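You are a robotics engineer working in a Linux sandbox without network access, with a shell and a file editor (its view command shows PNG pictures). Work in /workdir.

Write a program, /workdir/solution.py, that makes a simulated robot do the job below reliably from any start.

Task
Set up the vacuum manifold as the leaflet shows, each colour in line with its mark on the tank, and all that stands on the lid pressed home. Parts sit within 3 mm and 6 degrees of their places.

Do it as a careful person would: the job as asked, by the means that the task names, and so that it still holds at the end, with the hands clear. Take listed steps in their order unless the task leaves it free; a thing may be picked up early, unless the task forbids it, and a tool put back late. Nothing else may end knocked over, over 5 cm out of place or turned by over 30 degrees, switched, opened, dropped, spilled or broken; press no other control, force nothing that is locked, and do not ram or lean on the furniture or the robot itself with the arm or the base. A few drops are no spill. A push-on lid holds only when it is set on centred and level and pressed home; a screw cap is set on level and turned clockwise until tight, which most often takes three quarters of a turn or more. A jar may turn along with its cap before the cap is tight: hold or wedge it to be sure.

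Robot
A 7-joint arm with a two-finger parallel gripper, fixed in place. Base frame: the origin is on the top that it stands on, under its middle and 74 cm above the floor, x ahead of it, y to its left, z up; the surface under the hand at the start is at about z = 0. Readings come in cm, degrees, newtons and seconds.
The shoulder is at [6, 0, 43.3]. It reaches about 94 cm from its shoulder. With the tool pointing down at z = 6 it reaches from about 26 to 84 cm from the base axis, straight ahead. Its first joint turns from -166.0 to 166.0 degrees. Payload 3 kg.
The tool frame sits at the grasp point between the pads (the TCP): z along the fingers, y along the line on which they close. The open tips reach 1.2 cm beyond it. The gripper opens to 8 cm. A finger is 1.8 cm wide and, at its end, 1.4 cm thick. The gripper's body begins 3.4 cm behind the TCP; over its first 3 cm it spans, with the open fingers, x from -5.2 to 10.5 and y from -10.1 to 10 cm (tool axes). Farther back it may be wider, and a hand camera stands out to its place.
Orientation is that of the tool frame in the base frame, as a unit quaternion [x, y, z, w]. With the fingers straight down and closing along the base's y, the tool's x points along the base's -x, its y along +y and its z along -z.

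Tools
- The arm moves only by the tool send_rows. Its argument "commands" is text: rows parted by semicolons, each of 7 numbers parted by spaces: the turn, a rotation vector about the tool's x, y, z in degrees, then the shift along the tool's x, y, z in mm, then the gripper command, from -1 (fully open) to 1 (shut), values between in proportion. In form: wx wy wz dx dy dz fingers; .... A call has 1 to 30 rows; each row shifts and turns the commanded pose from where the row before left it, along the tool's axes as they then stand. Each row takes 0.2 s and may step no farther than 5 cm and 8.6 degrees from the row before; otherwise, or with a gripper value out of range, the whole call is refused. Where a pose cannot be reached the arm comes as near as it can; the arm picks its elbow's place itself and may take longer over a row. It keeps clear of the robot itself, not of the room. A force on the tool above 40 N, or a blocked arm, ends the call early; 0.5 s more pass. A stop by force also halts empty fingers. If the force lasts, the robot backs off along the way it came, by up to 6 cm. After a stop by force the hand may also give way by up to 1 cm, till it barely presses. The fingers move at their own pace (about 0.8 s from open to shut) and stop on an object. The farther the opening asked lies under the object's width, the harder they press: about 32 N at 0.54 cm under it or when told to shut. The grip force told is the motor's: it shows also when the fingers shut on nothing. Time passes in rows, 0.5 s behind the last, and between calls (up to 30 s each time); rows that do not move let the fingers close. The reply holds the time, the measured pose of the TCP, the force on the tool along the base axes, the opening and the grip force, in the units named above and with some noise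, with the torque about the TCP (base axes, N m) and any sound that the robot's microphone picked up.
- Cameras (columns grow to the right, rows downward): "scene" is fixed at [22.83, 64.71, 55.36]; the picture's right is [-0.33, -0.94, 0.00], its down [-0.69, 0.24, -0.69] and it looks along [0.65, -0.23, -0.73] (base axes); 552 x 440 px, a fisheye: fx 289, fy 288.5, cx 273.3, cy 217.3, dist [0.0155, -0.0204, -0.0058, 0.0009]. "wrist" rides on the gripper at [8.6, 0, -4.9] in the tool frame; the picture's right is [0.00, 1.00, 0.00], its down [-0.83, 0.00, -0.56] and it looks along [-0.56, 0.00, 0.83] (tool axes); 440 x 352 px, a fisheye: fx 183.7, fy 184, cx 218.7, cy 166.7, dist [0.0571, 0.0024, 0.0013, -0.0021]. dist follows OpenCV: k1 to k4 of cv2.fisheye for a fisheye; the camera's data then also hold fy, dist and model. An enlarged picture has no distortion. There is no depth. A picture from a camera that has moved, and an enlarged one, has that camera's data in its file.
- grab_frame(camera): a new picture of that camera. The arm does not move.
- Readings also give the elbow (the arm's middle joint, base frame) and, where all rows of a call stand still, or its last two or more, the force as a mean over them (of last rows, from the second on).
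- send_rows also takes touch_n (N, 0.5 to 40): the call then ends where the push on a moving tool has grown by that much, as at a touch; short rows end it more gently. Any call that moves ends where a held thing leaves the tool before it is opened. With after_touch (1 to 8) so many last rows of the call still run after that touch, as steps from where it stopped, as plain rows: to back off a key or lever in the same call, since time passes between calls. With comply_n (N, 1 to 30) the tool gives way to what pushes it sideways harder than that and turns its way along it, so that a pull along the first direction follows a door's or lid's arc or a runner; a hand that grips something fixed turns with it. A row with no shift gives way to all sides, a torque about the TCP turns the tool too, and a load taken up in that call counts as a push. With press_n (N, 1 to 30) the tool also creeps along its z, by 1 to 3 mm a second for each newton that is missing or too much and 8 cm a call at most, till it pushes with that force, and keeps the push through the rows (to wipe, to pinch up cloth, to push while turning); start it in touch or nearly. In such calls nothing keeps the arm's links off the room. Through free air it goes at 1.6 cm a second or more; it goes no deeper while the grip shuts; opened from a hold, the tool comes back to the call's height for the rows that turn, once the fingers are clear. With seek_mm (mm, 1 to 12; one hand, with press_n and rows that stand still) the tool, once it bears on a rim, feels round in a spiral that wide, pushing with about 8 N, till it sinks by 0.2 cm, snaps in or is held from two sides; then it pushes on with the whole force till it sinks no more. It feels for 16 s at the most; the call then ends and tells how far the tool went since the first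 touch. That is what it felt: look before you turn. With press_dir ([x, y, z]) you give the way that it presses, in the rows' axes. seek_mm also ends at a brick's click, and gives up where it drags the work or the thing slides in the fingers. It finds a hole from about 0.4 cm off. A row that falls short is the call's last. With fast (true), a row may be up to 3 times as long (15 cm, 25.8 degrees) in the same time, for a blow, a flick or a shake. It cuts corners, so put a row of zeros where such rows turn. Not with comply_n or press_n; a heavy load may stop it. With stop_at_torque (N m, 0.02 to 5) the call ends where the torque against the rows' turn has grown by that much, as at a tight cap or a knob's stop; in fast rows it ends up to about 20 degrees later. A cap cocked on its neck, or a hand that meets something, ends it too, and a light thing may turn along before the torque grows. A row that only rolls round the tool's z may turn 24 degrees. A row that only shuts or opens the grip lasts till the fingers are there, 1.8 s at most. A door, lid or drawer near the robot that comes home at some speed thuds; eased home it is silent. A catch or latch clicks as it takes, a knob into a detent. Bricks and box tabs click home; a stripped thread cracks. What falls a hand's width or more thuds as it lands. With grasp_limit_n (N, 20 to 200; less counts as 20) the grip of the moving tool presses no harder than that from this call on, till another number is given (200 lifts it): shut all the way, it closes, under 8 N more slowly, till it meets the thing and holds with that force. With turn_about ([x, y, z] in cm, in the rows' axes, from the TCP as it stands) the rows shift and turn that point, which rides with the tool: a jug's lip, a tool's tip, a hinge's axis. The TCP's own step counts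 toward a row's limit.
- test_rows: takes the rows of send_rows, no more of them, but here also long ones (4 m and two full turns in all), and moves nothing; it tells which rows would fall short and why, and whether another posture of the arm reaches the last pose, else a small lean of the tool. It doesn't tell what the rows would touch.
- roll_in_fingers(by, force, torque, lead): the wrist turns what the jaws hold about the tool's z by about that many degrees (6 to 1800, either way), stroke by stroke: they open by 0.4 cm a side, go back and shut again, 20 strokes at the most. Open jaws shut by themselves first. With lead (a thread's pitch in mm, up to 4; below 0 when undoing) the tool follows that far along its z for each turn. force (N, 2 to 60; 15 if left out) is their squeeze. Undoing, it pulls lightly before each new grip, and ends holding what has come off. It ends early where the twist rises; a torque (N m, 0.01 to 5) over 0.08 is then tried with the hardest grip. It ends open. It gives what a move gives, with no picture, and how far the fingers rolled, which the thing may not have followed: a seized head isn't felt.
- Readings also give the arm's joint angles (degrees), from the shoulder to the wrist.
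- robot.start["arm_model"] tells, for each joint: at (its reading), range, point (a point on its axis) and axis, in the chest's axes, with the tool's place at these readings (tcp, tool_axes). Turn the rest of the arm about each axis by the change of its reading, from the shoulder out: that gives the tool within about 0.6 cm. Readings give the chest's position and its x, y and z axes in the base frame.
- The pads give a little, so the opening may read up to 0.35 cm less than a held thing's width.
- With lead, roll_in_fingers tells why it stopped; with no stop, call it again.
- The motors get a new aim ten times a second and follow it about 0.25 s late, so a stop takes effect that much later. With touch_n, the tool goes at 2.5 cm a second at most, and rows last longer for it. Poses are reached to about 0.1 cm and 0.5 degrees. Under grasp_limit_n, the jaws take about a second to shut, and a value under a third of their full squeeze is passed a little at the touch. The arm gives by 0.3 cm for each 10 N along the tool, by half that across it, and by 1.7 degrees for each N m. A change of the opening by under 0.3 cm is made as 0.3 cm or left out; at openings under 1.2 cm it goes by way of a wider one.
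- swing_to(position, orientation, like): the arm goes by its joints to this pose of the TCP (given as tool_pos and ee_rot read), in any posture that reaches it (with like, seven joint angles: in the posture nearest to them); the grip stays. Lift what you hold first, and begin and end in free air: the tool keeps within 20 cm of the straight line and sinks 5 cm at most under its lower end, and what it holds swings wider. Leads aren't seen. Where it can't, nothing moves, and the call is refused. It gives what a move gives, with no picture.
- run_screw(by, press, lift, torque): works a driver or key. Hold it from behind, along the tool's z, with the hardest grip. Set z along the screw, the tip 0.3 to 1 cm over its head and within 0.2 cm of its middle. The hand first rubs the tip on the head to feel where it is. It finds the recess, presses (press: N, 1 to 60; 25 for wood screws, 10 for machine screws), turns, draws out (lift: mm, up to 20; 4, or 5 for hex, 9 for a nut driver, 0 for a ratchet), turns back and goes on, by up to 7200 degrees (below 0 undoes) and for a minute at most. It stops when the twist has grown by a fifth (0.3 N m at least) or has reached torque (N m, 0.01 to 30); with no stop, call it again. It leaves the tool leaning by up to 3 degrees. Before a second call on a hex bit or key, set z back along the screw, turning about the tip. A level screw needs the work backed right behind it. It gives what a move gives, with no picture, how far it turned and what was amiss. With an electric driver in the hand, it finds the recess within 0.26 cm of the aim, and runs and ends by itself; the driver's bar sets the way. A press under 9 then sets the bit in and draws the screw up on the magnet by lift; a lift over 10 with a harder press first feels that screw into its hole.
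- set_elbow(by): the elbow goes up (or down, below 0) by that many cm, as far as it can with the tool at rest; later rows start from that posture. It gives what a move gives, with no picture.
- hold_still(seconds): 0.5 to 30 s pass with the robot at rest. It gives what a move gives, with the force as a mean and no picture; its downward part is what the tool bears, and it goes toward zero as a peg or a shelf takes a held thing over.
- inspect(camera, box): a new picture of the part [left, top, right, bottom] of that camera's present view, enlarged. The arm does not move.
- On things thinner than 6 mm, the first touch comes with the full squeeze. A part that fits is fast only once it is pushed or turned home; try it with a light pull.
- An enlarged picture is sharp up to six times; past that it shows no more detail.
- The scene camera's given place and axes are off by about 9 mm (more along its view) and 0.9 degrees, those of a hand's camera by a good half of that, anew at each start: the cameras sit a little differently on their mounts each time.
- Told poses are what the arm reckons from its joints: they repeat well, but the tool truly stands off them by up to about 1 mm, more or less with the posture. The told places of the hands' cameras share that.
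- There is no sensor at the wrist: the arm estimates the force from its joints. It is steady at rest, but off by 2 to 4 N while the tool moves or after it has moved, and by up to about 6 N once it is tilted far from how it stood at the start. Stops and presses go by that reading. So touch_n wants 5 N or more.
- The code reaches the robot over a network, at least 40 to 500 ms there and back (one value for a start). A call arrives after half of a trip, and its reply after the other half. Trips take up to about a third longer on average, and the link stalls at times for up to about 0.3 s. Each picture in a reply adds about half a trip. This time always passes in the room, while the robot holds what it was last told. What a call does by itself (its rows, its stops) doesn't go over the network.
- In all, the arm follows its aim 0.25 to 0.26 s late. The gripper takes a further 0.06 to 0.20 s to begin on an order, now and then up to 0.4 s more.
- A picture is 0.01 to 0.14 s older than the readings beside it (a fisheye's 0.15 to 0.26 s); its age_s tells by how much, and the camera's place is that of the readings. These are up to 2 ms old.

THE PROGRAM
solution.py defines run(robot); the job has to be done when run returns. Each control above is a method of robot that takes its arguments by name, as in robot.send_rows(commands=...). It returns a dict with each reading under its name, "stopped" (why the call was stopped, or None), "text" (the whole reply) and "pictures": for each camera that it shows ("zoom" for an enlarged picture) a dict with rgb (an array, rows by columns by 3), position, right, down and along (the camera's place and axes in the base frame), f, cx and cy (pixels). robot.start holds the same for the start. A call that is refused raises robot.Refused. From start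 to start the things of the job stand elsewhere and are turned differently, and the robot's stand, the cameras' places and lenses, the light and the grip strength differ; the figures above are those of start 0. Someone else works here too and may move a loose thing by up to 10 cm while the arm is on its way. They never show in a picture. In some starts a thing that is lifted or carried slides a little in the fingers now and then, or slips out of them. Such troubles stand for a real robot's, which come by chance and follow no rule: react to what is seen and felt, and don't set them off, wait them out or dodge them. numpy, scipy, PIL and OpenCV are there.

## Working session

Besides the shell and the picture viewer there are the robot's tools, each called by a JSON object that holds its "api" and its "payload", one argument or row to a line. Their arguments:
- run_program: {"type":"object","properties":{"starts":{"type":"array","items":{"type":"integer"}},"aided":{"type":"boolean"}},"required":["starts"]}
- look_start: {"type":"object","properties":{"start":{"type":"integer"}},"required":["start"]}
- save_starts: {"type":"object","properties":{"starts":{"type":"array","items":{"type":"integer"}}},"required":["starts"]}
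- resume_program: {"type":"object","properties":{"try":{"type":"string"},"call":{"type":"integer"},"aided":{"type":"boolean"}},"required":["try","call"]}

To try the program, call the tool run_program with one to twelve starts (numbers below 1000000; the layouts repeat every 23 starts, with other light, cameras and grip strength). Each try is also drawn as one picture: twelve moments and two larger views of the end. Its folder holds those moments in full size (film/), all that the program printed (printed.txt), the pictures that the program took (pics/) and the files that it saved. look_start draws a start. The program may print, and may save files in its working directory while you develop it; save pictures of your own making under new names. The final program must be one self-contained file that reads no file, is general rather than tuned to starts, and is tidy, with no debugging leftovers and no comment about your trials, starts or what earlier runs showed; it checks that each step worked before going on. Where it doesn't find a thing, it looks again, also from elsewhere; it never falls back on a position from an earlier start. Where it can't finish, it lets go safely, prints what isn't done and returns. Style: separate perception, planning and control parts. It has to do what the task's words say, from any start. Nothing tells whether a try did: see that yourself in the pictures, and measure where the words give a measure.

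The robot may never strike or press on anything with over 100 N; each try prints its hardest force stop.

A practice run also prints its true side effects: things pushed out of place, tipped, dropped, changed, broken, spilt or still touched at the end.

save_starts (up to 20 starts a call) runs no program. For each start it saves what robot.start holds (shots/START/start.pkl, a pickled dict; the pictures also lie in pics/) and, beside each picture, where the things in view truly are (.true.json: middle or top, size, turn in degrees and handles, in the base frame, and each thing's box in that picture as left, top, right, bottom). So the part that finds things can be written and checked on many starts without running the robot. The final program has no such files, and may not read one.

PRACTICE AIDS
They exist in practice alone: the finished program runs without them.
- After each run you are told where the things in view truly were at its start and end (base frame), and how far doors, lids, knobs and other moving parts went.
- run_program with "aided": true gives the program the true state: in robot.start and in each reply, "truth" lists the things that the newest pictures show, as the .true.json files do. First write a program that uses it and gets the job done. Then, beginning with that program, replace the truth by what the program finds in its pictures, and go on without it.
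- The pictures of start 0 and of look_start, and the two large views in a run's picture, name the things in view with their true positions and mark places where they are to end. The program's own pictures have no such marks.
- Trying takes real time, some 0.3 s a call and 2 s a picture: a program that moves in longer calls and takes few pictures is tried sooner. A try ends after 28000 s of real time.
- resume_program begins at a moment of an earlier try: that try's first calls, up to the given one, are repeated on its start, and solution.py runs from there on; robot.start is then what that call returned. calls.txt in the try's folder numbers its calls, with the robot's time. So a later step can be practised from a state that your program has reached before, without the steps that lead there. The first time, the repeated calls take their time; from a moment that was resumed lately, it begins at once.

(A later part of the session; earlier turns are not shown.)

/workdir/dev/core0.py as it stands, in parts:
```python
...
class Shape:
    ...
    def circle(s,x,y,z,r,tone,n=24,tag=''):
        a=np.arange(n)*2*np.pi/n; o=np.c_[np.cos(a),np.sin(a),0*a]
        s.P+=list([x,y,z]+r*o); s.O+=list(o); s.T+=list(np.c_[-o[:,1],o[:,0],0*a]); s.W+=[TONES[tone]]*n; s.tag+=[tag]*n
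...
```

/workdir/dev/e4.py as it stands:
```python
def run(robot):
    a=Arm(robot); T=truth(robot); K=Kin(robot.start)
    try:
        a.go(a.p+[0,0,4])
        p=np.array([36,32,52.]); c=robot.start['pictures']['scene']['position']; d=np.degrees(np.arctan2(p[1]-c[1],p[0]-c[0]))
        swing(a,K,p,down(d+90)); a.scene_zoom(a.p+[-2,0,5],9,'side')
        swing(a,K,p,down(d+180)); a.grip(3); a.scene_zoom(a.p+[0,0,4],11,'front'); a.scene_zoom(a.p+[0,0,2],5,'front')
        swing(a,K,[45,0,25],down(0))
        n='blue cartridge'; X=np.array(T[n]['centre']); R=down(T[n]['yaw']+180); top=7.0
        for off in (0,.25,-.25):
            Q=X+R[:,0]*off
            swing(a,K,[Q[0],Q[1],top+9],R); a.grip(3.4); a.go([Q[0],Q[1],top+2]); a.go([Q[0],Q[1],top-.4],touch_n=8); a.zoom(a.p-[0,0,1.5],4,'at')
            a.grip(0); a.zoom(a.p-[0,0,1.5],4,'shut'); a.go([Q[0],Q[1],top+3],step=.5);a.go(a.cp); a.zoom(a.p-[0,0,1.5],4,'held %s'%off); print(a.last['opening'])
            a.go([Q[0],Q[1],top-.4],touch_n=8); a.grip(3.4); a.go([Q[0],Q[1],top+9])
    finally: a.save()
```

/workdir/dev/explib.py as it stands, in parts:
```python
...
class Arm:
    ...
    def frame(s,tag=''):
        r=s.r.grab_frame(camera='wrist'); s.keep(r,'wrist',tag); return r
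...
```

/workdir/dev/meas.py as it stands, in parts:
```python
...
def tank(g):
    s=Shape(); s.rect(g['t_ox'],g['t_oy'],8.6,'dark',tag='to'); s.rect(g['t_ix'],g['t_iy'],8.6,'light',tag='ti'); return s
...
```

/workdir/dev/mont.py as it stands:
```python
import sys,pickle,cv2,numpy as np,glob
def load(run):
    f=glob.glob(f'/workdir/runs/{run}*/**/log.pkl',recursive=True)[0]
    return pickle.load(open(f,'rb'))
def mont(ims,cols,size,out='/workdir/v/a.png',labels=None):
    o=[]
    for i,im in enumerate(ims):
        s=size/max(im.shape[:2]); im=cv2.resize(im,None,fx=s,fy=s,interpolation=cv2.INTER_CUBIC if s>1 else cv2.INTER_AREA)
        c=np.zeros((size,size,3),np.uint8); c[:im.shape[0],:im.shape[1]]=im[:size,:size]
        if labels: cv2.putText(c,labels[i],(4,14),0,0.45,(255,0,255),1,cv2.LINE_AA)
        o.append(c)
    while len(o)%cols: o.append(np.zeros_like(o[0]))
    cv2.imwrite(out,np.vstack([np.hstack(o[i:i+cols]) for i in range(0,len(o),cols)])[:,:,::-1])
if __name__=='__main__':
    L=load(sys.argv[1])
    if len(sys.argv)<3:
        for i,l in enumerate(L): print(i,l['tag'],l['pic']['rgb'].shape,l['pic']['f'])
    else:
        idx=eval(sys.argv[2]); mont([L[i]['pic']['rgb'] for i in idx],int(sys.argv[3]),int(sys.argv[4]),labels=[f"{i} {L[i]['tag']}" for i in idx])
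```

View /workdir/v/a.png

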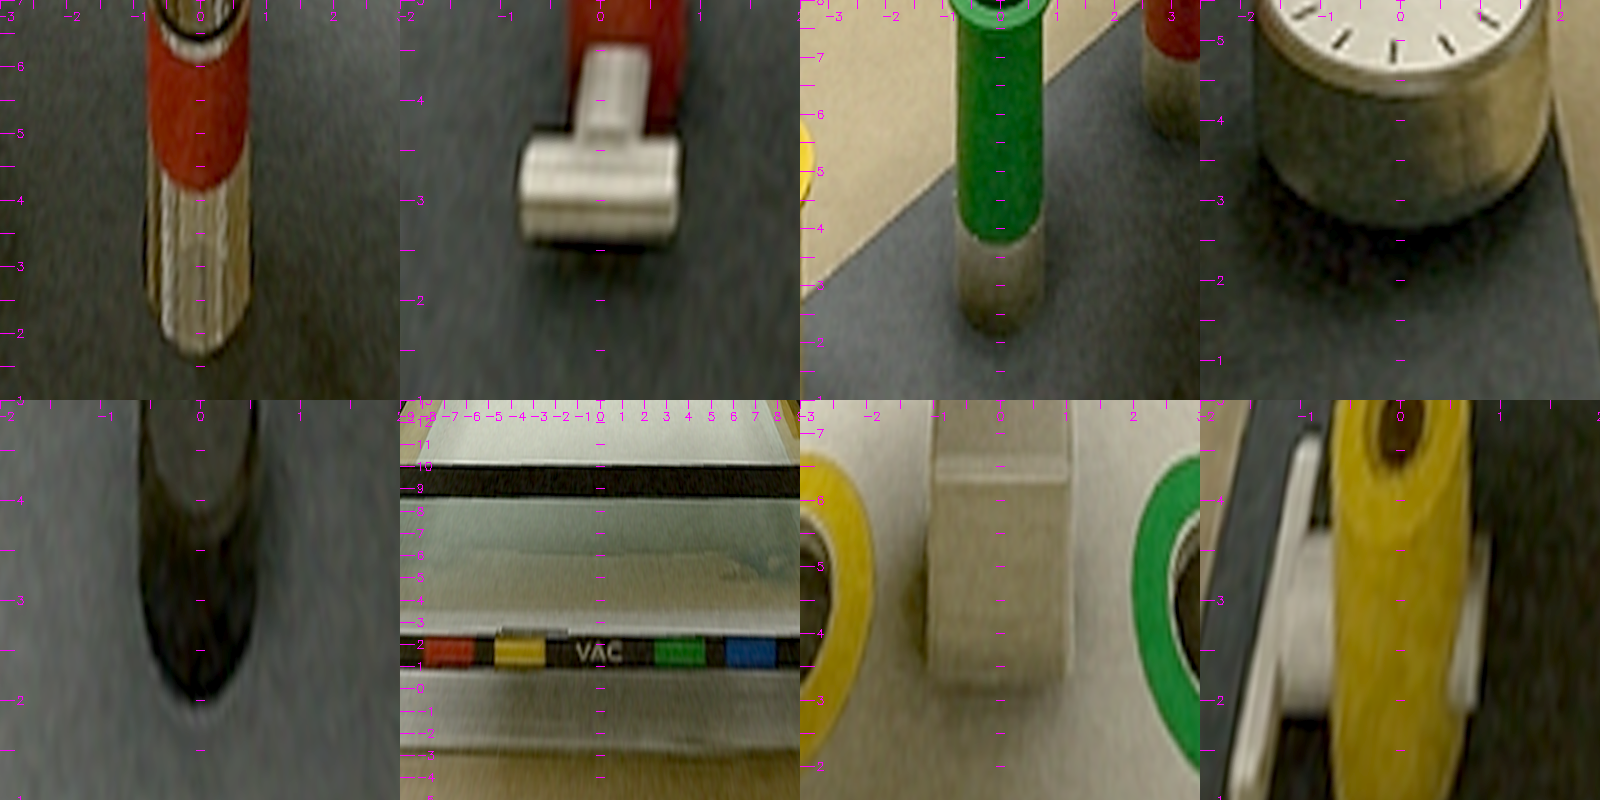

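```bash
mkdir -p /workdir/src; cd /workdir/src; cat > a_base.py <<'E'
"""Sets up the vacuum manifold as its leaflet shows.

The carrier goes into the tank, the vials into the carrier and the lid onto the tank; then
the gauge, the stoppers, the taps and the cartridges are pressed home on the lid.

Lengths are in cm. A pose is a 4 x 4 matrix. The frame of the tank, the carrier and the lid
has x towards the blue end and y away from the side that bears the tank's colour marks.
"""
import itertools
from collections import namedtuple

import cv2
import numpy as np
from scipy.spatial.transform import Rotation


class Trouble(Exception):
    """A step did not work; it may be tried again."""


class Dropped(Trouble):
    """The fingers no longer hold what they held."""


class Stuck(Exception):
    """The job cannot be carried on."""


# ======================================================================================
# Geometry
# ======================================================================================

def shift(x=0.0, y=0.0, z=0.0, yaw=0.0):
    """An upright pose; yaw is in degrees."""
    c, s = np.cos(np.radians(yaw)), np.sin(np.radians(yaw))
    return np.array([[c, -s, 0, x], [s, c, 0, y], [0, 0, 1, z], [0, 0, 0, 1.0]])


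def nudge(step):
    """The pose made of a shift and a rotation vector in degrees."""
    pose = shift(*step[:3])
    pose[:3, :3] = cv2.Rodrigues(np.radians(np.asarray(step[3:6], float)))[0]
    return pose


def step_between(start, end):
    """The shift and the rotation vector that lead from one pose to another, in its axes."""
    between = invert(start) @ end
    turn = Rotation.from_matrix(between[:3, :3]).as_rotvec(degrees=True)
    return np.r_[between[:3, 3], turn]


def invert(pose):
    inverse = np.eye(4)
    inverse[:3, :3] = pose[:3, :3].T
    inverse[:3, 3] = -pose[:3, :3].T @ pose[:3, 3]
    return inverse


def apply(pose, points):
    return np.asarray(points, float) @ pose[:3, :3].T + pose[:3, 3]


def raised(pose, by):
    return shift(z=by) @ pose


def at_height(pose, z):
    return raised(pose, z - pose[2, 3])


def wrapped(angle, middle=0.0):
    return (angle - middle + 180) % 360 - 180 + middle


def yaw_of(pose):
    return np.degrees(np.arctan2(pose[1, 0], pose[0, 0]))


def tilt_of(pose):
    return np.degrees(np.arccos(np.clip(pose[2, 2], -1, 1)))


def hand_pose(point, heading, lean=0.0):
    """The tool at a point, its camera facing the heading, its fingers leaning that way."""
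    return shift(*point, heading) @ nudge([0, 0, 0, 0, 180 - lean, 0])


def heading_of(hand):
    return np.degrees(np.arctan2(-hand[0, 1], hand[1, 1]))


class Block:
    """A box that hides what lies behind it and that the hand must keep off."""

    def __init__(self, pose, half, rounding=0.0):
        self.pose, self.half, self.rounding = pose, np.asarray(half, float), rounding

    @classmethod
    def box(cls, x, y, half_x, half_y, bottom, top, rounding=0.0):
        return cls(shift(x, y, (bottom + top) / 2), [half_x, half_y, (top - bottom) / 2], rounding)

    @classmethod
    def post(cls, x, y, radius, bottom, top):
        return cls.box(x, y, radius, radius, bottom, top, radius)

    def placed(self, pose):
        return Block(pose @ self.pose, self.half, self.rounding)

    def corners(self):
        return apply(self.pose, np.array(list(itertools.product((-1, 1), repeat=3))) * self.half)

    def skin(self, spacing):
        """Points on the block's faces."""
        lines = [np.linspace(-h, h, int(np.ceil(2 * h / spacing)) + 1) for h in self.half]
        grid = np.stack(np.meshgrid(*lines), -1).reshape(-1, 3)
        grid = grid[np.isclose(np.abs(grid), self.half).any(1)]
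        if self.rounding:
            reach = np.linalg.norm(grid[:, :2], axis=1, keepdims=True)
            grid[:, :2] *= self.rounding / np.maximum(reach, self.rounding)
        return apply(self.pose, grid)

    def distance(self, points):
        """How far each point lies outside the block; below zero within it."""
        out = np.abs(apply(invert(self.pose), points)) - self.half
        flat = out[:, :2] + self.rounding
        side = np.linalg.norm(np.maximum(flat, 0), axis=1) + np.minimum(flat.max(1), 0)
        out = np.c_[side - self.rounding, out[:, 2]]
        return np.linalg.norm(np.maximum(out, 0), axis=1) + np.minimum(out.max(1), 0)

    def hides(self, points, eye):
        local = invert(self.pose)
        points = apply(local, points)
        ray = apply(local, eye) - points + 1e-9
        first, second = (-self.half - points) / ray, (self.half - points) / ray
        enter = np.maximum(np.minimum(first, second).max(1), 0.008)
        return enter < np.minimum(np.maximum(first, second).min(1), 1)


E
cat > b_models.py <<'E'
# ======================================================================================
# Models: the measures of the kit and of the robot, and the edges that a camera sees
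# ======================================================================================

TONES = {name: np.array(weights, float) for name, weights in dict(
    red=(1, -1, 0), yellow=(.5, .5, -1), green=(-1, 1, 0), blue=(-1, 0, 1),
    white=(0, 0, 1), light=(.4, .4, .2), dark=(-.4, -.4, -.2)).items()}
HUES = dict(red=2, yellow=48, green=130, blue=215)
STATIONS = dict(red=-6.8, yellow=-3.6, green=3.6, blue=6.8)
END_PORTS = (-10.0, 10.0)
TRAY_COLUMNS, TRAY_ROW, TRAY_TOP = (-7.5, -2.5, 2.5, 7.5), 2.75, 1.8
TANK_FLOOR, TANK_RIM, MARK_HEIGHT = 1.0, 8.6, 1.65
CARRIER_FLOOR, CARRIER_TOP = 0.4, 3.2
LID_SPIGOT, LID_TOP, PORT_TOP, SOCKET_TOP = 0.6, 1.8, 2.7, 3.8

# height: from foot to top; entry: how deep the foot goes into its seat; grip: the height
# of the TCP over the foot; width: between the pads; press: the push that seats it, in N.
Kind = namedtuple("Kind", "name height entry grip width press keyed")
CARRIER = Kind("carrier", 6.4, TANK_RIM - TANK_FLOOR, 6.2, 1.3, 0, True)
VIAL = Kind("vial", 5.8, CARRIER_TOP - CARRIER_FLOOR, 5.8, 1.6, 0, False)
LID = Kind("lid", SOCKET_TOP, LID_SPIGOT, 3.25, 2.44, 15, True)
GAUGE = Kind("gauge", 3.7, 1.1, 3.2, 3.95, 25, True)
STOPPER = Kind("stopper", 2.5, 0.8, 2.25, 1.26, 25, False)
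TAP = Kind("tap", 3.8, 0.8, 3.65, 1.26, 25, True)
CARTRIDGE = Kind("cartridge", 6.6, 0.8, 5.5, 1.56, 25, False)

SHOULDER = np.array([6.0, 0.0])
STAND_PLATE = Block.box(-2.6, 4.3, 17.4, 17.4, 6.7, 10.0)
STAND = [STAND_PLATE, Block.post(0, 0, 11.0, 0, 6.7), Block.post(*SHOULDER, 8.5, 10.0, 50.0)]
HAND_BODY = [Block.box(0, 0, 2.1, 10.3, -11.5, -3.4), Block.box(-4.2, 0, 1.1, 2.0, -8.8, -4.4),
             Block(nudge([9.45, 0, -6.6, 0, -34, 0]), [1.7, 2.0, 1.3])]


def finger_blocks(opening):
    """The pads and the slanting shanks of the two fingers, in the tool frame."""
    blocks = []
    for side in (-1, 1):
        blocks.append(Block.box(0, side * (opening / 2 + 0.73), 0.9, 0.73, -0.7, 1.2))
        blocks.append(Block(nudge([0, side * (opening / 2 + 1.8), -1.7, side * 33, 0, 0]),
                            [1.05, 0.35, 1.25]))
    return blocks


Samples = namedtuple("Samples", "points tangents outward tones")


class Outline:
    """Points on a thing's edges. Each has a tone that is stronger inside than outside."""

    def __init__(self):
        self.rows = np.zeros((0, 5, 3))
        self.tubes = []

    def _add(self, points, tangents, outward, tone, facing):
        columns = np.broadcast_arrays(points, tangents, outward, tone, facing)
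        self.rows = np.concatenate([self.rows, np.stack(columns, 1)])
        return self

    @staticmethod
    def _circle(x, y, z, radius, count):
        angles = np.arange(count) * 2 * np.pi / count
        radial = np.c_[np.cos(angles), np.sin(angles), np.zeros(count)]
        return [x, y, z] + radius * radial, np.cross([0, 0, 1], radial), radial

    def disc(self, x, y, z, radius, tone, count=24, far_only=False):
        """The border of a level disc."""
        points, tangents, radial = self._circle(x, y, z, radius, count)
        return self._add(points, tangents, radial, tone, [0, 0, 0.2] - radial * far_only)

    def hem(self, z, radius, tone, way, count=40):
        """The lower (way -1) or upper (way 1) border of a band round the z axis."""
        points, tangents, radial = self._circle(0, 0, z, radius, count)
        return self._add(points, tangents, [0, 0, way], tone, radial)

    def line(self, start, end, outward, tone, count, facing=(0, 0, 0)):
        start, end = np.array(start, float), np.array(end, float)
        points = np.linspace(start, end, count + 2)[1:-1]
        return self._add(points, (end - start) / np.linalg.norm(end - start), outward, tone, facing)

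    def rectangle(self, half_x, half_y, z, tone, facing=0, counts=(22, 12)):
        """The border of a level plate; facing 1 keeps its near sides, -1 its far sides."""
        for side in (-1, 1):
            across, along = np.array([0, side, 0]), np.array([side, 0, 0])
            self.line([-half_x, side * half_y, z], [half_x, side * half_y, z], across, tone,
                      counts[0], facing * across)
            self.line([side * half_x, -half_y, z], [side * half_x, half_y, z], along, tone,
                      counts[1], facing * along)
        return self

    def tube(self, bottom, top, radius, tone, count=8):
        """The two flanks of a cylinder round the z axis."""
        self.tubes.append((np.eye(4), np.linspace(bottom, top, count + 2)[1:-1], radius, tone))
        return self

    def join(self, other, pose):
        rows = other.rows.copy()
        rows[:, 0] = apply(pose, rows[:, 0])
        rows[:, [1, 2, 4]] = rows[:, [1, 2, 4]] @ pose[:3, :3].T
        self.rows = np.concatenate([self.rows, rows])
        self.tubes += [(pose @ tube[0],) + tube[1:] for tube in other.tubes]
        return self

    def seen_from(self, eye):
        """The samples that face an eye, given in the thing's frame."""
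        sight = eye - self.rows[:, 0]
        sight /= np.linalg.norm(sight, axis=1, keepdims=True)
        grazing = np.where(np.abs(self.rows[:, 2, 2]) > 0.5, 0.2, 0.0)
        rows = [self.rows[(self.rows[:, 4] * sight).sum(1) >= grazing, :4]]
        for pose, heights, radius, tone in self.tubes:
            x, y, _ = apply(invert(pose), eye)
            if np.hypot(x, y) < 3 * radius:
                continue
            for side in (-1, 1):
                angle = np.arctan2(y, x) + side * np.arccos(radius / np.hypot(x, y))
                outward = pose[:3, :3] @ [np.cos(angle), np.sin(angle), 0]
                points = pose[:3, 3] + radius * outward + np.outer(heights, pose[:3, 2])
                rows.append(np.stack(np.broadcast_arrays(points, pose[:3, 2], outward, tone), 1))
        return Samples(*np.concatenate(rows).transpose(1, 0, 2))


class Thing:
    """Something on the bench. It stands by itself, or at a seat on its holder."""

    def __init__(self, name, outline, blocks, kind=None, colour=None, level=None):
        self.name, self.outline, self.own_blocks = name, outline, blocks
        self.kind, self.colour = kind, colour
        self.level = level
        self.holder, self.seat = None, None
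        self.sockets = []

    @property
    def pose(self):
        if self.holder is None or self.seat is None:
            return self.seat
        return self.holder.pose @ self.seat

    def put(self, pose, holder=None):
        self.holder = holder
        self.seat = pose if holder is None or pose is None else invert(holder.pose) @ pose

    def seen_at(self, pose):
        """Notes a new place; whatever bears the thing has moved along with it."""
        if self.holder is None:
            self.seat = pose
        else:
            self.holder.seen_at(pose @ invert(self.seat))

    def blocks(self, pose=None):
        pose = self.pose if pose is None else pose
        return [] if pose is None else [block.placed(pose) for block in self.own_blocks]

    def corners(self, pose=None):
        return np.concatenate([block.corners() for block in self.blocks(pose)])


def make_tank():
    outline = Outline().rectangle(11.7, 4.0, TANK_RIM, TONES["dark"])
    outline.rectangle(11.0, 3.3, TANK_RIM, TONES["light"])
    blocks = [Block.box(0, 0, 12.5, 5.0, 0, 0.8), Block.box(13.1, 0, 1.5, 0.8, 5.0, 7.0)]
    for side in (-1, 1):
        blocks.append(Block.box(0, side * 3.65, 11.7, 0.35, 0.8, TANK_RIM))
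        blocks.append(Block.box(side * 11.35, 0, 0.35, 4.0, 0.8, TANK_RIM))
    return Thing("tank", outline, blocks, level=TANK_RIM)


def colour_rings(z, outer, inner):
    outline = Outline()
    for colour, x in STATIONS.items():
        outline.disc(x, 0, z, outer, TONES[colour]).disc(x, 0, z, inner, -TONES[colour], 18)
    return outline


def make_carrier():
    outline = colour_rings(CARRIER_TOP, 1.5, 0.95)
    outline.rectangle(10.8, 2.9, CARRIER_TOP, TONES["white"], -1, (14, 6))
    blocks = [Block.box(0, 0, 10.8, 3.1, 0, CARRIER_TOP),
              Block.box(0, 0, 1.1, 0.65, CARRIER_TOP, CARRIER.height)]
    return Thing("carrier", outline, blocks, CARRIER, level=CARRIER_TOP)


def make_lid():
    outline = colour_rings(LID_TOP, 1.42, 0.87)
    outline.rectangle(11.7, 3.98, LID_TOP, TONES["white"], -1, (14, 6))
    blocks = [Block.box(0, 0, 11.7, 4.0, 0, LID_TOP), Block.post(0, 0, 1.22, LID_TOP, SOCKET_TOP)]
    for x in (*STATIONS.values(), *END_PORTS):
        outline.disc(x, 0, PORT_TOP - 0.08, 0.21, TONES["dark"], 8)
        blocks.append(Block.post(x, 0, 0.55, LID_TOP, PORT_TOP - 0.03))
    return Thing("lid", outline, blocks, LID, level=LID_TOP)


def make_part(kind, colour=None):
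    """A small part, in a frame at its foot."""
    outline, tone = Outline(), TONES.get(colour)
    if kind is VIAL:
        outline.tube(3.8, 5.6, 0.81, tone).hem(3.8, 0.81, tone, -1).hem(5.6, 0.81, tone, 1)
        blocks = [Block.post(0, 0, 0.8, 0, 5.8)]
    elif kind is TAP:
        outline.tube(0.8, 1.5, 0.63, tone, 4).tube(2.4, 3.8, 0.63, tone, 6)
        outline.hem(0.8, 0.63, tone, -1).disc(0, 0, 3.8, 0.63, tone, 24, True)
        outline.disc(0, 0, 3.72, 0.21, -tone, 10)
        blocks = [Block.post(0, 0, 0.63, 0.8, 3.8), Block.box(0, -0.35, 0.35, 1.2, 1.5, 2.2),
                  Block.box(0, -1.35, 0.8, 0.15, 1.55, 2.15)]
    elif kind is CARTRIDGE:
        outline.tube(2.8, 6.0, 0.78, tone, 12).hem(2.8, 0.78, tone, -1)
        outline.disc(0, 0, 6.65, 0.635, -tone).disc(0, 0, 6.65, 1.0, tone, 24, True)
        blocks = [Block.post(0, 0, 0.78, 0.8, 6.4), Block.post(0, 0, 1.0, 6.4, 6.65)]
    elif kind is STOPPER:
        outline.tube(0.9, 2.4, 0.63, TONES["dark"]).hem(0.85, 0.63, TONES["dark"], -1)
        outline.disc(0, 0, 2.45, 0.63, TONES["dark"], 24, True)
        blocks = [Block.post(0, 0, 0.63, 0.8, 2.5)]
    else:
        outline.disc(0, 0, 3.8, 1.82, TONES["white"], 48)
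        blocks = [Block.post(0, 0, 2.0, 2.0, 3.75), Block.post(0, 0, 0.6, 1.1, 2.0)]
    name = kind.name if colour is None else f"{colour} {kind.name}"
    return Thing(name, outline, blocks, kind, colour)


def make_tray():
    outline = Outline().rectangle(10.0, 5.0, TRAY_TOP, TONES["dark"], -1, (26, 16))
    return Thing("tray", outline, [Block.box(0, 0, 10.0, 5.0, 0, TRAY_TOP)], level=TRAY_TOP)


def tray_row(kind, side, columns=TRAY_COLUMNS):
    depth = 1.4 if kind is VIAL else kind.entry
    return [(kind, shift(x, side * TRAY_ROW, TRAY_TOP - depth)) for x in columns]


TRAY_PLANS = {
    "vial tray": tray_row(VIAL, 1) + tray_row(TAP, -1),
    "cartridge tray": (tray_row(CARTRIDGE, 1) + tray_row(STOPPER, -1, TRAY_COLUMNS[:2])
                       + tray_row(GAUGE, -1, [6.0])),
}


E
cat > c_percept.py <<'E'
# ======================================================================================
# Perception
# ======================================================================================

class Picture:
    """One picture of the hand camera, with the camera's told pose and its lens."""

    def __init__(self, data):
        self.data = data
        self.image = cv2.GaussianBlur(data["rgb"].astype(np.float32), (0, 0), 0.8)
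        self.told = shift(*data["position"])
        axes = np.array([data["right"], data["down"], data["along"]]).T
        self.told[:3, :3] = Rotation.from_matrix(axes).as_matrix()

    def project(self, points):
        """The pixels of points given in the camera's frame."""
        lens = self.data
        if "dist" in lens:
            radius = np.hypot(points[:, 0], points[:, 1]) + 1e-9
            angle = np.minimum(np.arctan2(radius, points[:, 2]), 1.5)
            scale = angle * np.polyval([*lens["dist"][::-1], 1], angle ** 2) / radius
        else:
            scale = 1 / np.maximum(points[:, 2], 1e-3)
        focal = [lens["f"], lens.get("fy", lens["f"])]
        return points[:, :2] * scale[:, None] * focal + [lens["cx"], lens["cy"]]

    def shows(self, pixels, border=4):
        rows, columns = self.image.shape[:2]
        inside = ((pixels > border) & (pixels < [columns - border - 1, rows - border - 1])).all(1)
        if "dist" in self.data:
            off_centre = np.linalg.norm(pixels - [self.data["cx"], self.data["cy"]], axis=1)
            inside &= off_centre < 1.15 * self.data["f"]
        return inside

    def sample(self, pixels):
        """The colours at an array of pixels that has two leading axes."""
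        return cv2.remap(self.image, pixels.astype(np.float32), None, cv2.INTER_LINEAR,
                         borderMode=cv2.BORDER_REPLICATE)


def unhidden(points, eye, blocks):
    free = np.ones(len(points), bool)
    for block in blocks:
        free &= ~block.hides(points, eye)
    return free


Edges = namedtuple("Edges", "points pixels normals found")


def find_edges(picture, outline, blocks, in_camera, reach):
    """Looks for each visible sample's edge within so many pixels of where it should be."""
    eye = invert(in_camera)[:3, 3]
    samples = outline.seen_from(eye)
    pixels = picture.project(apply(in_camera, samples.points))
    visible = picture.shows(pixels) & unhidden(samples.points, eye, blocks)
    if not visible.any():
        return Edges(np.zeros((0, 3)), np.zeros((0, 2)), np.zeros((0, 2)), np.zeros(0, bool))
    points, tangents, outward, tones = (column[visible] for column in samples)
    pixels = pixels[visible]
    along = picture.project(apply(in_camera, points + 0.02 * tangents)) - pixels
    along /= np.linalg.norm(along, axis=1, keepdims=True) + 1e-12
    normals = along[:, ::-1] * [1, -1]
    out = picture.project(apply(in_camera, points + 0.02 * outward)) - pixels
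    normals *= np.sign((normals * out).sum(1, keepdims=True))

    offsets = np.arange(-reach - 1.5, reach + 1.6, 0.5)
    across = pixels[:, None] + offsets[:, None] * normals[:, None]
    colours = sum(picture.sample(across + k * along[:, None]) for k in (-1.5, 0, 1.5)) / 3
    profile = (colours * tones[:, None]).sum(2)
    fall = profile[:, :-2] - profile[:, 2:]
    before, middle, after = fall[:, :-2], fall[:, 1:-1], fall[:, 2:]
    peaks = np.where((middle >= before) & (middle > after), middle, 0)
    best = (peaks * np.exp(-0.5 * (offsets[2:-2] / reach) ** 2)).argmax(1)
    pick = np.arange(len(points)), best
    curve = np.minimum(before[pick] - 2 * middle[pick] + after[pick], -1e-6)
    offset = offsets[2:-2][best] + np.clip(0.25 * (before[pick] - after[pick]) / curve, -.25, .25)
    floor = 1.0 + 0.012 * colours.mean((1, 2))
    return Edges(points, pixels + offset[:, None] * normals, normals, peaks[pick] > floor)


Sight = namedtuple("Sight", "picture outline blocks in_camera")
Fit = namedtuple("Fit", "values support count")


def fit_edges(sights, spread, reaches):
    """Finds the values for which the outlines lie on the pictures' edges.

    Each sight's in_camera(values) is its thing's pose in the camera's frame; spread says
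    how far from zero each value may be. The support is the share of the visible edges that
    agree, counted apart for the thing's x and y, whichever is the less.
    """
    spread = np.r_[spread, 0.5]
    values = np.zeros(len(spread))

    def misses(values, edges):
        return np.concatenate([
            ((sight.picture.project(apply(sight.in_camera(values), seen.points)) - seen.pixels)
             * seen.normals).sum(1) for sight, seen in zip(sights, edges)]) + values[-1]

    for reach in reaches:
        edges = [find_edges(*sight[:3], sight.in_camera(values), reach) for sight in sights]
        found = np.concatenate([seen.found for seen in edges])
        if found.sum() < 8:
            return Fit(values[:-1], 0.0, 0)
        miss = misses(values, edges)
        slopes = np.array([misses(values + 1e-3 * unit, edges) - miss
                           for unit in np.eye(len(values))]).T / 1e-3
        step = np.zeros(len(values))
        for scale in np.geomspace(reach, max(0.5, reach / 6), 10):
            weights = found / (1 + ((miss + slopes @ step) / scale) ** 2) / (2 * scale) ** 2
            normal = slopes.T @ (weights[:, None] * slopes) + np.diag(spread ** -2.0)
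            step = -np.linalg.solve(normal, slopes.T @ (weights * miss) + values / spread ** 2)
        values = values + step
    tolerance = np.concatenate([np.full(len(seen.found), 0.9 + sight.picture.data["f"] / 700)
                                for sight, seen in zip(sights, edges)])
    agree = found & (np.abs(miss + slopes @ step) < tolerance)
    pull = slopes[:, :2] ** 2
    support = (pull[agree].sum(0) / (pull.sum(0) + 0.04 * pull.sum() + 1e-9)).min()
    return Fit(values[:-1], support, int(agree.sum()))


def search_plane(picture, camera, outline, height, centre, radius, count):
    """The likeliest upright poses of a flat outline in a level plane, best first."""
    cell = 0.4
    margin = int(13 / cell)
    size = 2 * int(radius / cell) + 1
    line = (np.arange(size + 2 * margin) - size // 2 - margin) * cell
    grid = np.stack(np.meshgrid(centre[0] + line, centre[1] + line, [height]), -1).reshape(-1, 3)
    in_camera = apply(invert(camera), grid)
    pixels = picture.project(in_camera)
    shown = (picture.shows(pixels) & (in_camera[:, 2] > 0)).reshape(len(line), len(line))
    plane = picture.sample(pixels.reshape(len(line), len(line), 2))
    floor = 0.2 * cv2.blur(plane.mean(2), (3, 3)) + 6
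    ways = np.arange(16) * np.pi / 8
    samples = outline.seen_from(np.array([0, 0, 1e3]))
    tones, tone_of = np.unique(samples.tones, axis=0, return_inverse=True)
    replies = []
    for tone in tones:
        channel = plane @ tone.astype(np.float32)
        dx, dy = (cv2.Sobel(channel, -1, *order, scale=-0.25) for order in ((1, 0), (0, 1)))
        gain = shown / (np.hypot(dx, dy) + floor)
        replies.append([cv2.dilate(((dx * np.cos(way) + dy * np.sin(way)) * gain).astype("f"),
                                   cv2.getStructuringElement(cv2.MORPH_CROSS, (3, 3)))
                        for way in ways])
    yaws = np.arange(0, 360, 3.0)
    best, best_yaw = np.full((size, size), -1, "f"), np.zeros((size, size))
    for yaw in yaws:
        cells = np.rint(apply(shift(yaw=yaw), samples.points)[:, :2] / cell).astype(int) + margin
        outward = np.arctan2(samples.outward[:, 1], samples.outward[:, 0]) + np.radians(yaw)
        score = np.zeros((size, size), "f")
        for (x, y), way, tone in zip(cells, np.rint(outward * 8 / np.pi) % 16, tone_of.ravel()):
            score += replies[tone][int(way)][y:y + size, x:x + size]
        best_yaw[score > best] = yaw
        np.maximum(best, score, out=best)
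    places = []
    for _ in range(count):
        row, column = np.unravel_index(best.argmax(), best.shape)
        places.append((centre[0] + line[column + margin], centre[1] + line[row + margin],
                       best_yaw[row, column]))
        cv2.circle(best, (int(column), int(row)), int(2.5 / cell), -1, -1)
    return places


def colour_shares(picture, camera, points):
    """For each of the kit's colours, the share of the points that show it."""
    pixels = picture.project(apply(invert(camera), points))
    hue, saturation, value = cv2.cvtColor(picture.sample(pixels[None]), cv2.COLOR_RGB2HSV)[0].T
    vivid = picture.shows(pixels) & (saturation > 0.55) & (value > 20)
    return {colour: np.mean(vivid & (np.abs(wrapped(hue - middle)) < width))
            for (colour, middle), width in zip(HUES.items(), (20, 16, 45, 35))}


class Eye:
    """The hand camera: takes pictures and fits the models to them."""

    def __init__(self, robot, arm):
        self.robot, self.arm = robot, arm
        self.lens = Picture(robot.start["pictures"]["wrist"])
        self.in_hand = invert(arm.pose) @ self.lens.told
        self.mount = np.eye(4)

    def camera(self, picture):
        return picture.told @ self.mount

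    def wide(self):
        return Picture(self.robot.grab_frame(camera="wrist")["pictures"]["wrist"])

    def zoom(self, points):
        """An enlarged picture that takes in the points, as far as the lens allows."""
        camera = self.arm.pose @ self.in_hand @ self.mount
        pixels = self.lens.project(apply(invert(camera), points))
        centre = np.array([self.lens.data["cx"], self.lens.data["cy"]])
        pixels = np.clip(pixels, centre - [140, 140], centre + [140, 95])
        box = [*np.floor(pixels.min(0) - 8), *np.ceil(pixels.max(0) + 8)]
        reply = self.robot.inspect(camera="wrist", box=[int(side) for side in box])
        return Picture(reply["pictures"]["zoom"])

    def fit(self, picture, outline, pose, blocks, spread, reach, pivot=None):
        """The pose near the given one that suits the picture, and how well it does.

        The spread is given along and about the axes of the pivot, the reach in cm.
        """
        pivot = pose if pivot is None else pivot
        camera = self.camera(picture)
        to_camera, rest = invert(camera) @ pivot, invert(pivot) @ pose
        sight = Sight(picture, outline, [block.placed(invert(pose)) for block in blocks],
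                      lambda values: to_camera @ nudge(values) @ rest)
        first = max(3.0, reach * picture.data["f"] / np.linalg.norm(to_camera[:3, 3]))
        reaches = [first, *np.geomspace(first, 2.5, 2 + int(np.log2(first / 2.5) * 1.5)), 2.5]
        fit = fit_edges([sight], spread, reaches)
        return pivot @ nudge(fit.values) @ rest, fit

    def search(self, picture, outline, level, base, blocks, centre, radius, count=4):
        """Poses of a thing that stands at the base height, anywhere round the centre."""
        results = []
        for x, y, yaw in search_plane(picture, self.camera(picture), outline, base + level,
                                      centre, radius, count):
            results.append(self.fit(picture, outline, shift(x, y, base, yaw), blocks,
                                    [2, 2, 0.3, 0.02, 0.02, 5], 0.6))
        return sorted(results, key=lambda result: -result[1].support)

    def calibrate(self, views, tank):
        """Works out how the camera sits on its mount from pictures of the tank's rim."""
        def sight(picture, blocks):
            return Sight(picture, tank.outline, [block.placed(invert(pose)) for block in blocks],
                         lambda values: invert(picture.told @ mount @ nudge(values[3:9]))
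                         @ pose @ shift(values[0], values[1], 0, values[2]))

        pose, mount = at_height(tank.pose, 0), self.mount
        fit = fit_edges([sight(*view) for view in views], [1, 1, 2, .6, .6, .6, .8, .8, .8],
                        [16, 16, 12, 8, 6, 4, 3, 2.5, 2.5])
        if fit.support < 0.7:
            return False
        self.mount = mount @ nudge(fit.values[3:9])
        tank.put(pose @ shift(fit.values[0], fit.values[1], 0, fit.values[2]))
        return True


E
cd ..; cat > dev/t_search.py <<'E'
import sys,pickle,time,json; sys.path.insert(0,'/workdir/dev')
exec(open('/workdir/src/a_base.py').read()+open('/workdir/src/b_models.py').read()+open('/workdir/src/c_percept.py').read())
from mont import mont
def tr(i):
    t={}
    for c in ('scene','wrist'):
        for x in json.load(open(f'/workdir/shots/{i}/pics/000_{c}.true.json'))['things']: t[x['name']]=x
    f=lambda n,d: shift(*t[n]['centre'][:2],0,t[n]['yaw'])@shift(*d)
    return dict(tank=f('manifold tank',[-1.05,0]),carrier=f('vial carrier',[0,0]),lid=f('manifold lid',[0,0]),trayA=f('red vial',[-2.5,-2.75]),trayB=f('red cartridge',[-7.5,-2.75]))
class A: pass
ims=[]
for i in range(23):
    d=pickle.load(open(f'/workdir/shots/{i}/start.pkl','rb')); r=A(); r.start=d; a=A(); a.pose=shift(*d['tool_pos']); a.pose[:3,:3]=Rotation.from_quat(d['ee_rot']).as_matrix()
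    e=Eye(r,a); T=tr(i); out='%2d'%i; t0=time.time(); blocks=[b.placed(a.pose) for b in HAND_BODY[:1]+finger_blocks(8)]+STAND
    for th in (make_tank(),make_carrier(),make_lid(),make_tray()):
        res=e.search(e.lens,th.outline,th.level,0,blocks,a.pose[:2,3],50)
        out+=' | '+th.name[:4]
        for p,f in res[:3 if th.name=='tray' else 2]:
            err=min(np.linalg.norm((p-T[k])[:2,3]) for k in T if k.startswith(th.name)); out+=' %.2f/%3d%s'%(f.support,f.count,'*' if err<2 else ' ')
    print(out,'%.1fs'%(time.time()-t0))
    s=Picture(d['pictures']['scene']); im=s.data['rgb'].copy(); c=STAND_PLATE.skin(1.5); c=c[(np.abs(apply(invert(STAND_PLATE.pose),c))[:,:2].max(1)>17.3)&(c[:,2]>9.9)]
    u=s.project(apply(invert(s.told),c))
    if s.shows(u).mean()>.6:
        for q in u: cv2.circle(im,(int(q[0]),int(q[1])),1,(255,0,255),-1)
        m=u.mean(0).astype(int); x0=np.clip(m[0]-110,0,332); y0=np.clip(m[1]-110,0,220); ims.append(im[y0:y0+220,x0:x0+220])
mont(ims[:12],6,220)
E
python3 dev/t_search.py
```

```text
 0 | tank 0.89/136* 0.17/ 88  | carr 0.53/109* 0.23/ 41  | lid 0.36/105  0.21/ 53  | tray 0.79/ 38* 0.73/ 68  0.05/ 53  2.7s
 1 | tank 0.87/127* 0.28/ 96  | carr 0.80/166  0.46/ 75* | lid 0.83/217* 0.44/ 35  | tray 0.86/ 39* 0.75/ 34  0.66/ 52* 2.7s
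 2 | tank 0.86/134* 0.26/ 58  | carr 0.66/ 88* 0.18/ 52  | lid 0.47/ 96  0.22/ 58  | tray 0.91/ 42  0.63/ 34* 0.52/ 41  2.6s
 3 | tank 0.89/136* 0.51/100  | carr 0.81/ 63  0.47/103* | lid 0.85/ 82* 0.39/104  | tray 0.74/ 68  0.71/ 35* 0.62/ 32* 2.6s
 4 | tank 0.89/136* 0.23/ 77  | carr 0.77/ 80  0.49/112* | lid 0.75/ 97* 0.39/110  | tray 0.88/ 42  0.73/ 37* 0.57/ 43  2.6s
 5 | tank 0.90/136* 0.36/ 96  | carr 0.81/ 78  0.49/111* | lid 0.89/110* 0.45/123  | tray 0.87/ 42  0.82/ 38* 0.22/ 30  2.5s
 6 | tank 0.90/136* 0.21/ 92  | carr 0.50/127* 0.19/ 39  | lid 0.35/103  0.18/ 47  | tray 0.86/ 42  0.46/ 63* 0.12/ 28  2.5s
 7 | tank 0.91/136* 0.18/ 88  | carr 0.55/ 93  0.27/ 60  | lid 0.90/171* 0.29/ 74  | tray 0.89/ 38  0.63/ 32* 0.35/ 21  2.6s
 8 | tank 0.42/ 61  0.29/ 34  | carr 0.50/104* 0.20/ 49  | lid 0.35/ 97  0.20/ 52  | tray 0.67/ 67* 0.41/ 60* 0.22/ 51  2.8s
 9 | tank 0.89/136* 0.19/ 79  | carr 0.55/112* 0.25/ 61  | lid 0.47/130  0.31/ 80  | tray 0.78/ 68  0.69/ 34* 0.60/ 42  2.3s
10 | tank 0.67/ 64* 0.56/ 71  | carr 0.22/ 44  0.21/ 53  | lid 0.26/ 68  0.25/ 62  | tray 0.88/ 58* 0.73/ 36* 0.37/ 33  2.1s
11 | tank 0.90/134* 0.52/ 67  | carr 0.24/ 54  0.22/ 43  | lid 0.30/ 81  0.24/ 60  | tray 0.92/ 42  0.79/ 55* 0.66/ 33* 2.4s
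12 | tank 0.91/136* 0.43/ 69  | carr 0.70/138  0.54/ 65* | lid 0.80/209* 0.47/127  | tray 0.90/ 42  0.79/ 37* 0.73/ 49* 2.5s
13 | tank 0.87/135* 0.46/106  | carr 0.82/135  0.51/130* | lid 0.91/183* 0.30/ 85  | tray 0.82/ 38* 0.81/ 42  0.26/ 31  2.9s
14 | tank 0.90/136* 0.14/ 90  | carr 0.78/148  0.47/ 99* | lid 0.86/204* 0.42/107  | tray 0.89/ 42  0.76/ 40* 0.71/ 49* 2.8s
15 | tank 0.91/136* 0.16/ 93  | carr 0.61/128* 0.46/ 93  | lid 0.47/125  0.45/128* | tray 0.74/ 39* 0.69/ 63* 0.50/ 43  2.7s
16 | tank 0.23/ 48  0.22/ 34  | carr 0.20/ 39  0.18/ 40  | lid 0.31/ 77  0.25/ 67  | tray 0.75/ 33* 0.40/ 64  0.40/ 64  2.7s
17 | tank 0.90/133* 0.57/109  | carr 0.55/ 79  0.29/ 61  | lid 0.54/102* 0.26/ 76  | tray 0.86/ 57* 0.67/ 33  0.17/ 29  2.6s
18 | tank 0.91/ 96* 0.60/ 76  | carr 0.18/ 51  0.17/ 39  | lid 0.23/ 73  0.15/ 48  | tray 0.89/ 81* 0.65/ 39* 0.35/ 32* 2.4s
19 | tank 0.90/135* 0.39/ 82  | carr 0.59/142* 0.18/ 39  | lid 0.48/147  0.23/ 68  | tray 0.84/ 42  0.81/ 52* 0.19/ 51  2.2s
20 | tank 0.89/136* 0.25/ 75  | carr 0.61/128* 0.30/ 60  | lid 0.49/130  0.21/ 60  | tray 0.87/ 42  0.81/ 52* 0.68/ 39* 2.6s
21 | tank 0.90/136* 0.14/ 89  | carr 0.47/103* 0.21/ 45  | lid 0.43/110  0.17/ 52  | tray 0.87/ 42  0.75/ 37* 0.11/ 28  2.6s
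22 | tank 0.90/136* 0.69/103  | carr 0.75/ 70  0.58/124* | lid 0.86/ 98* 0.46/120  | tray 0.90/ 42  0.69/ 33* 0.67/ 39* 2.6s
```

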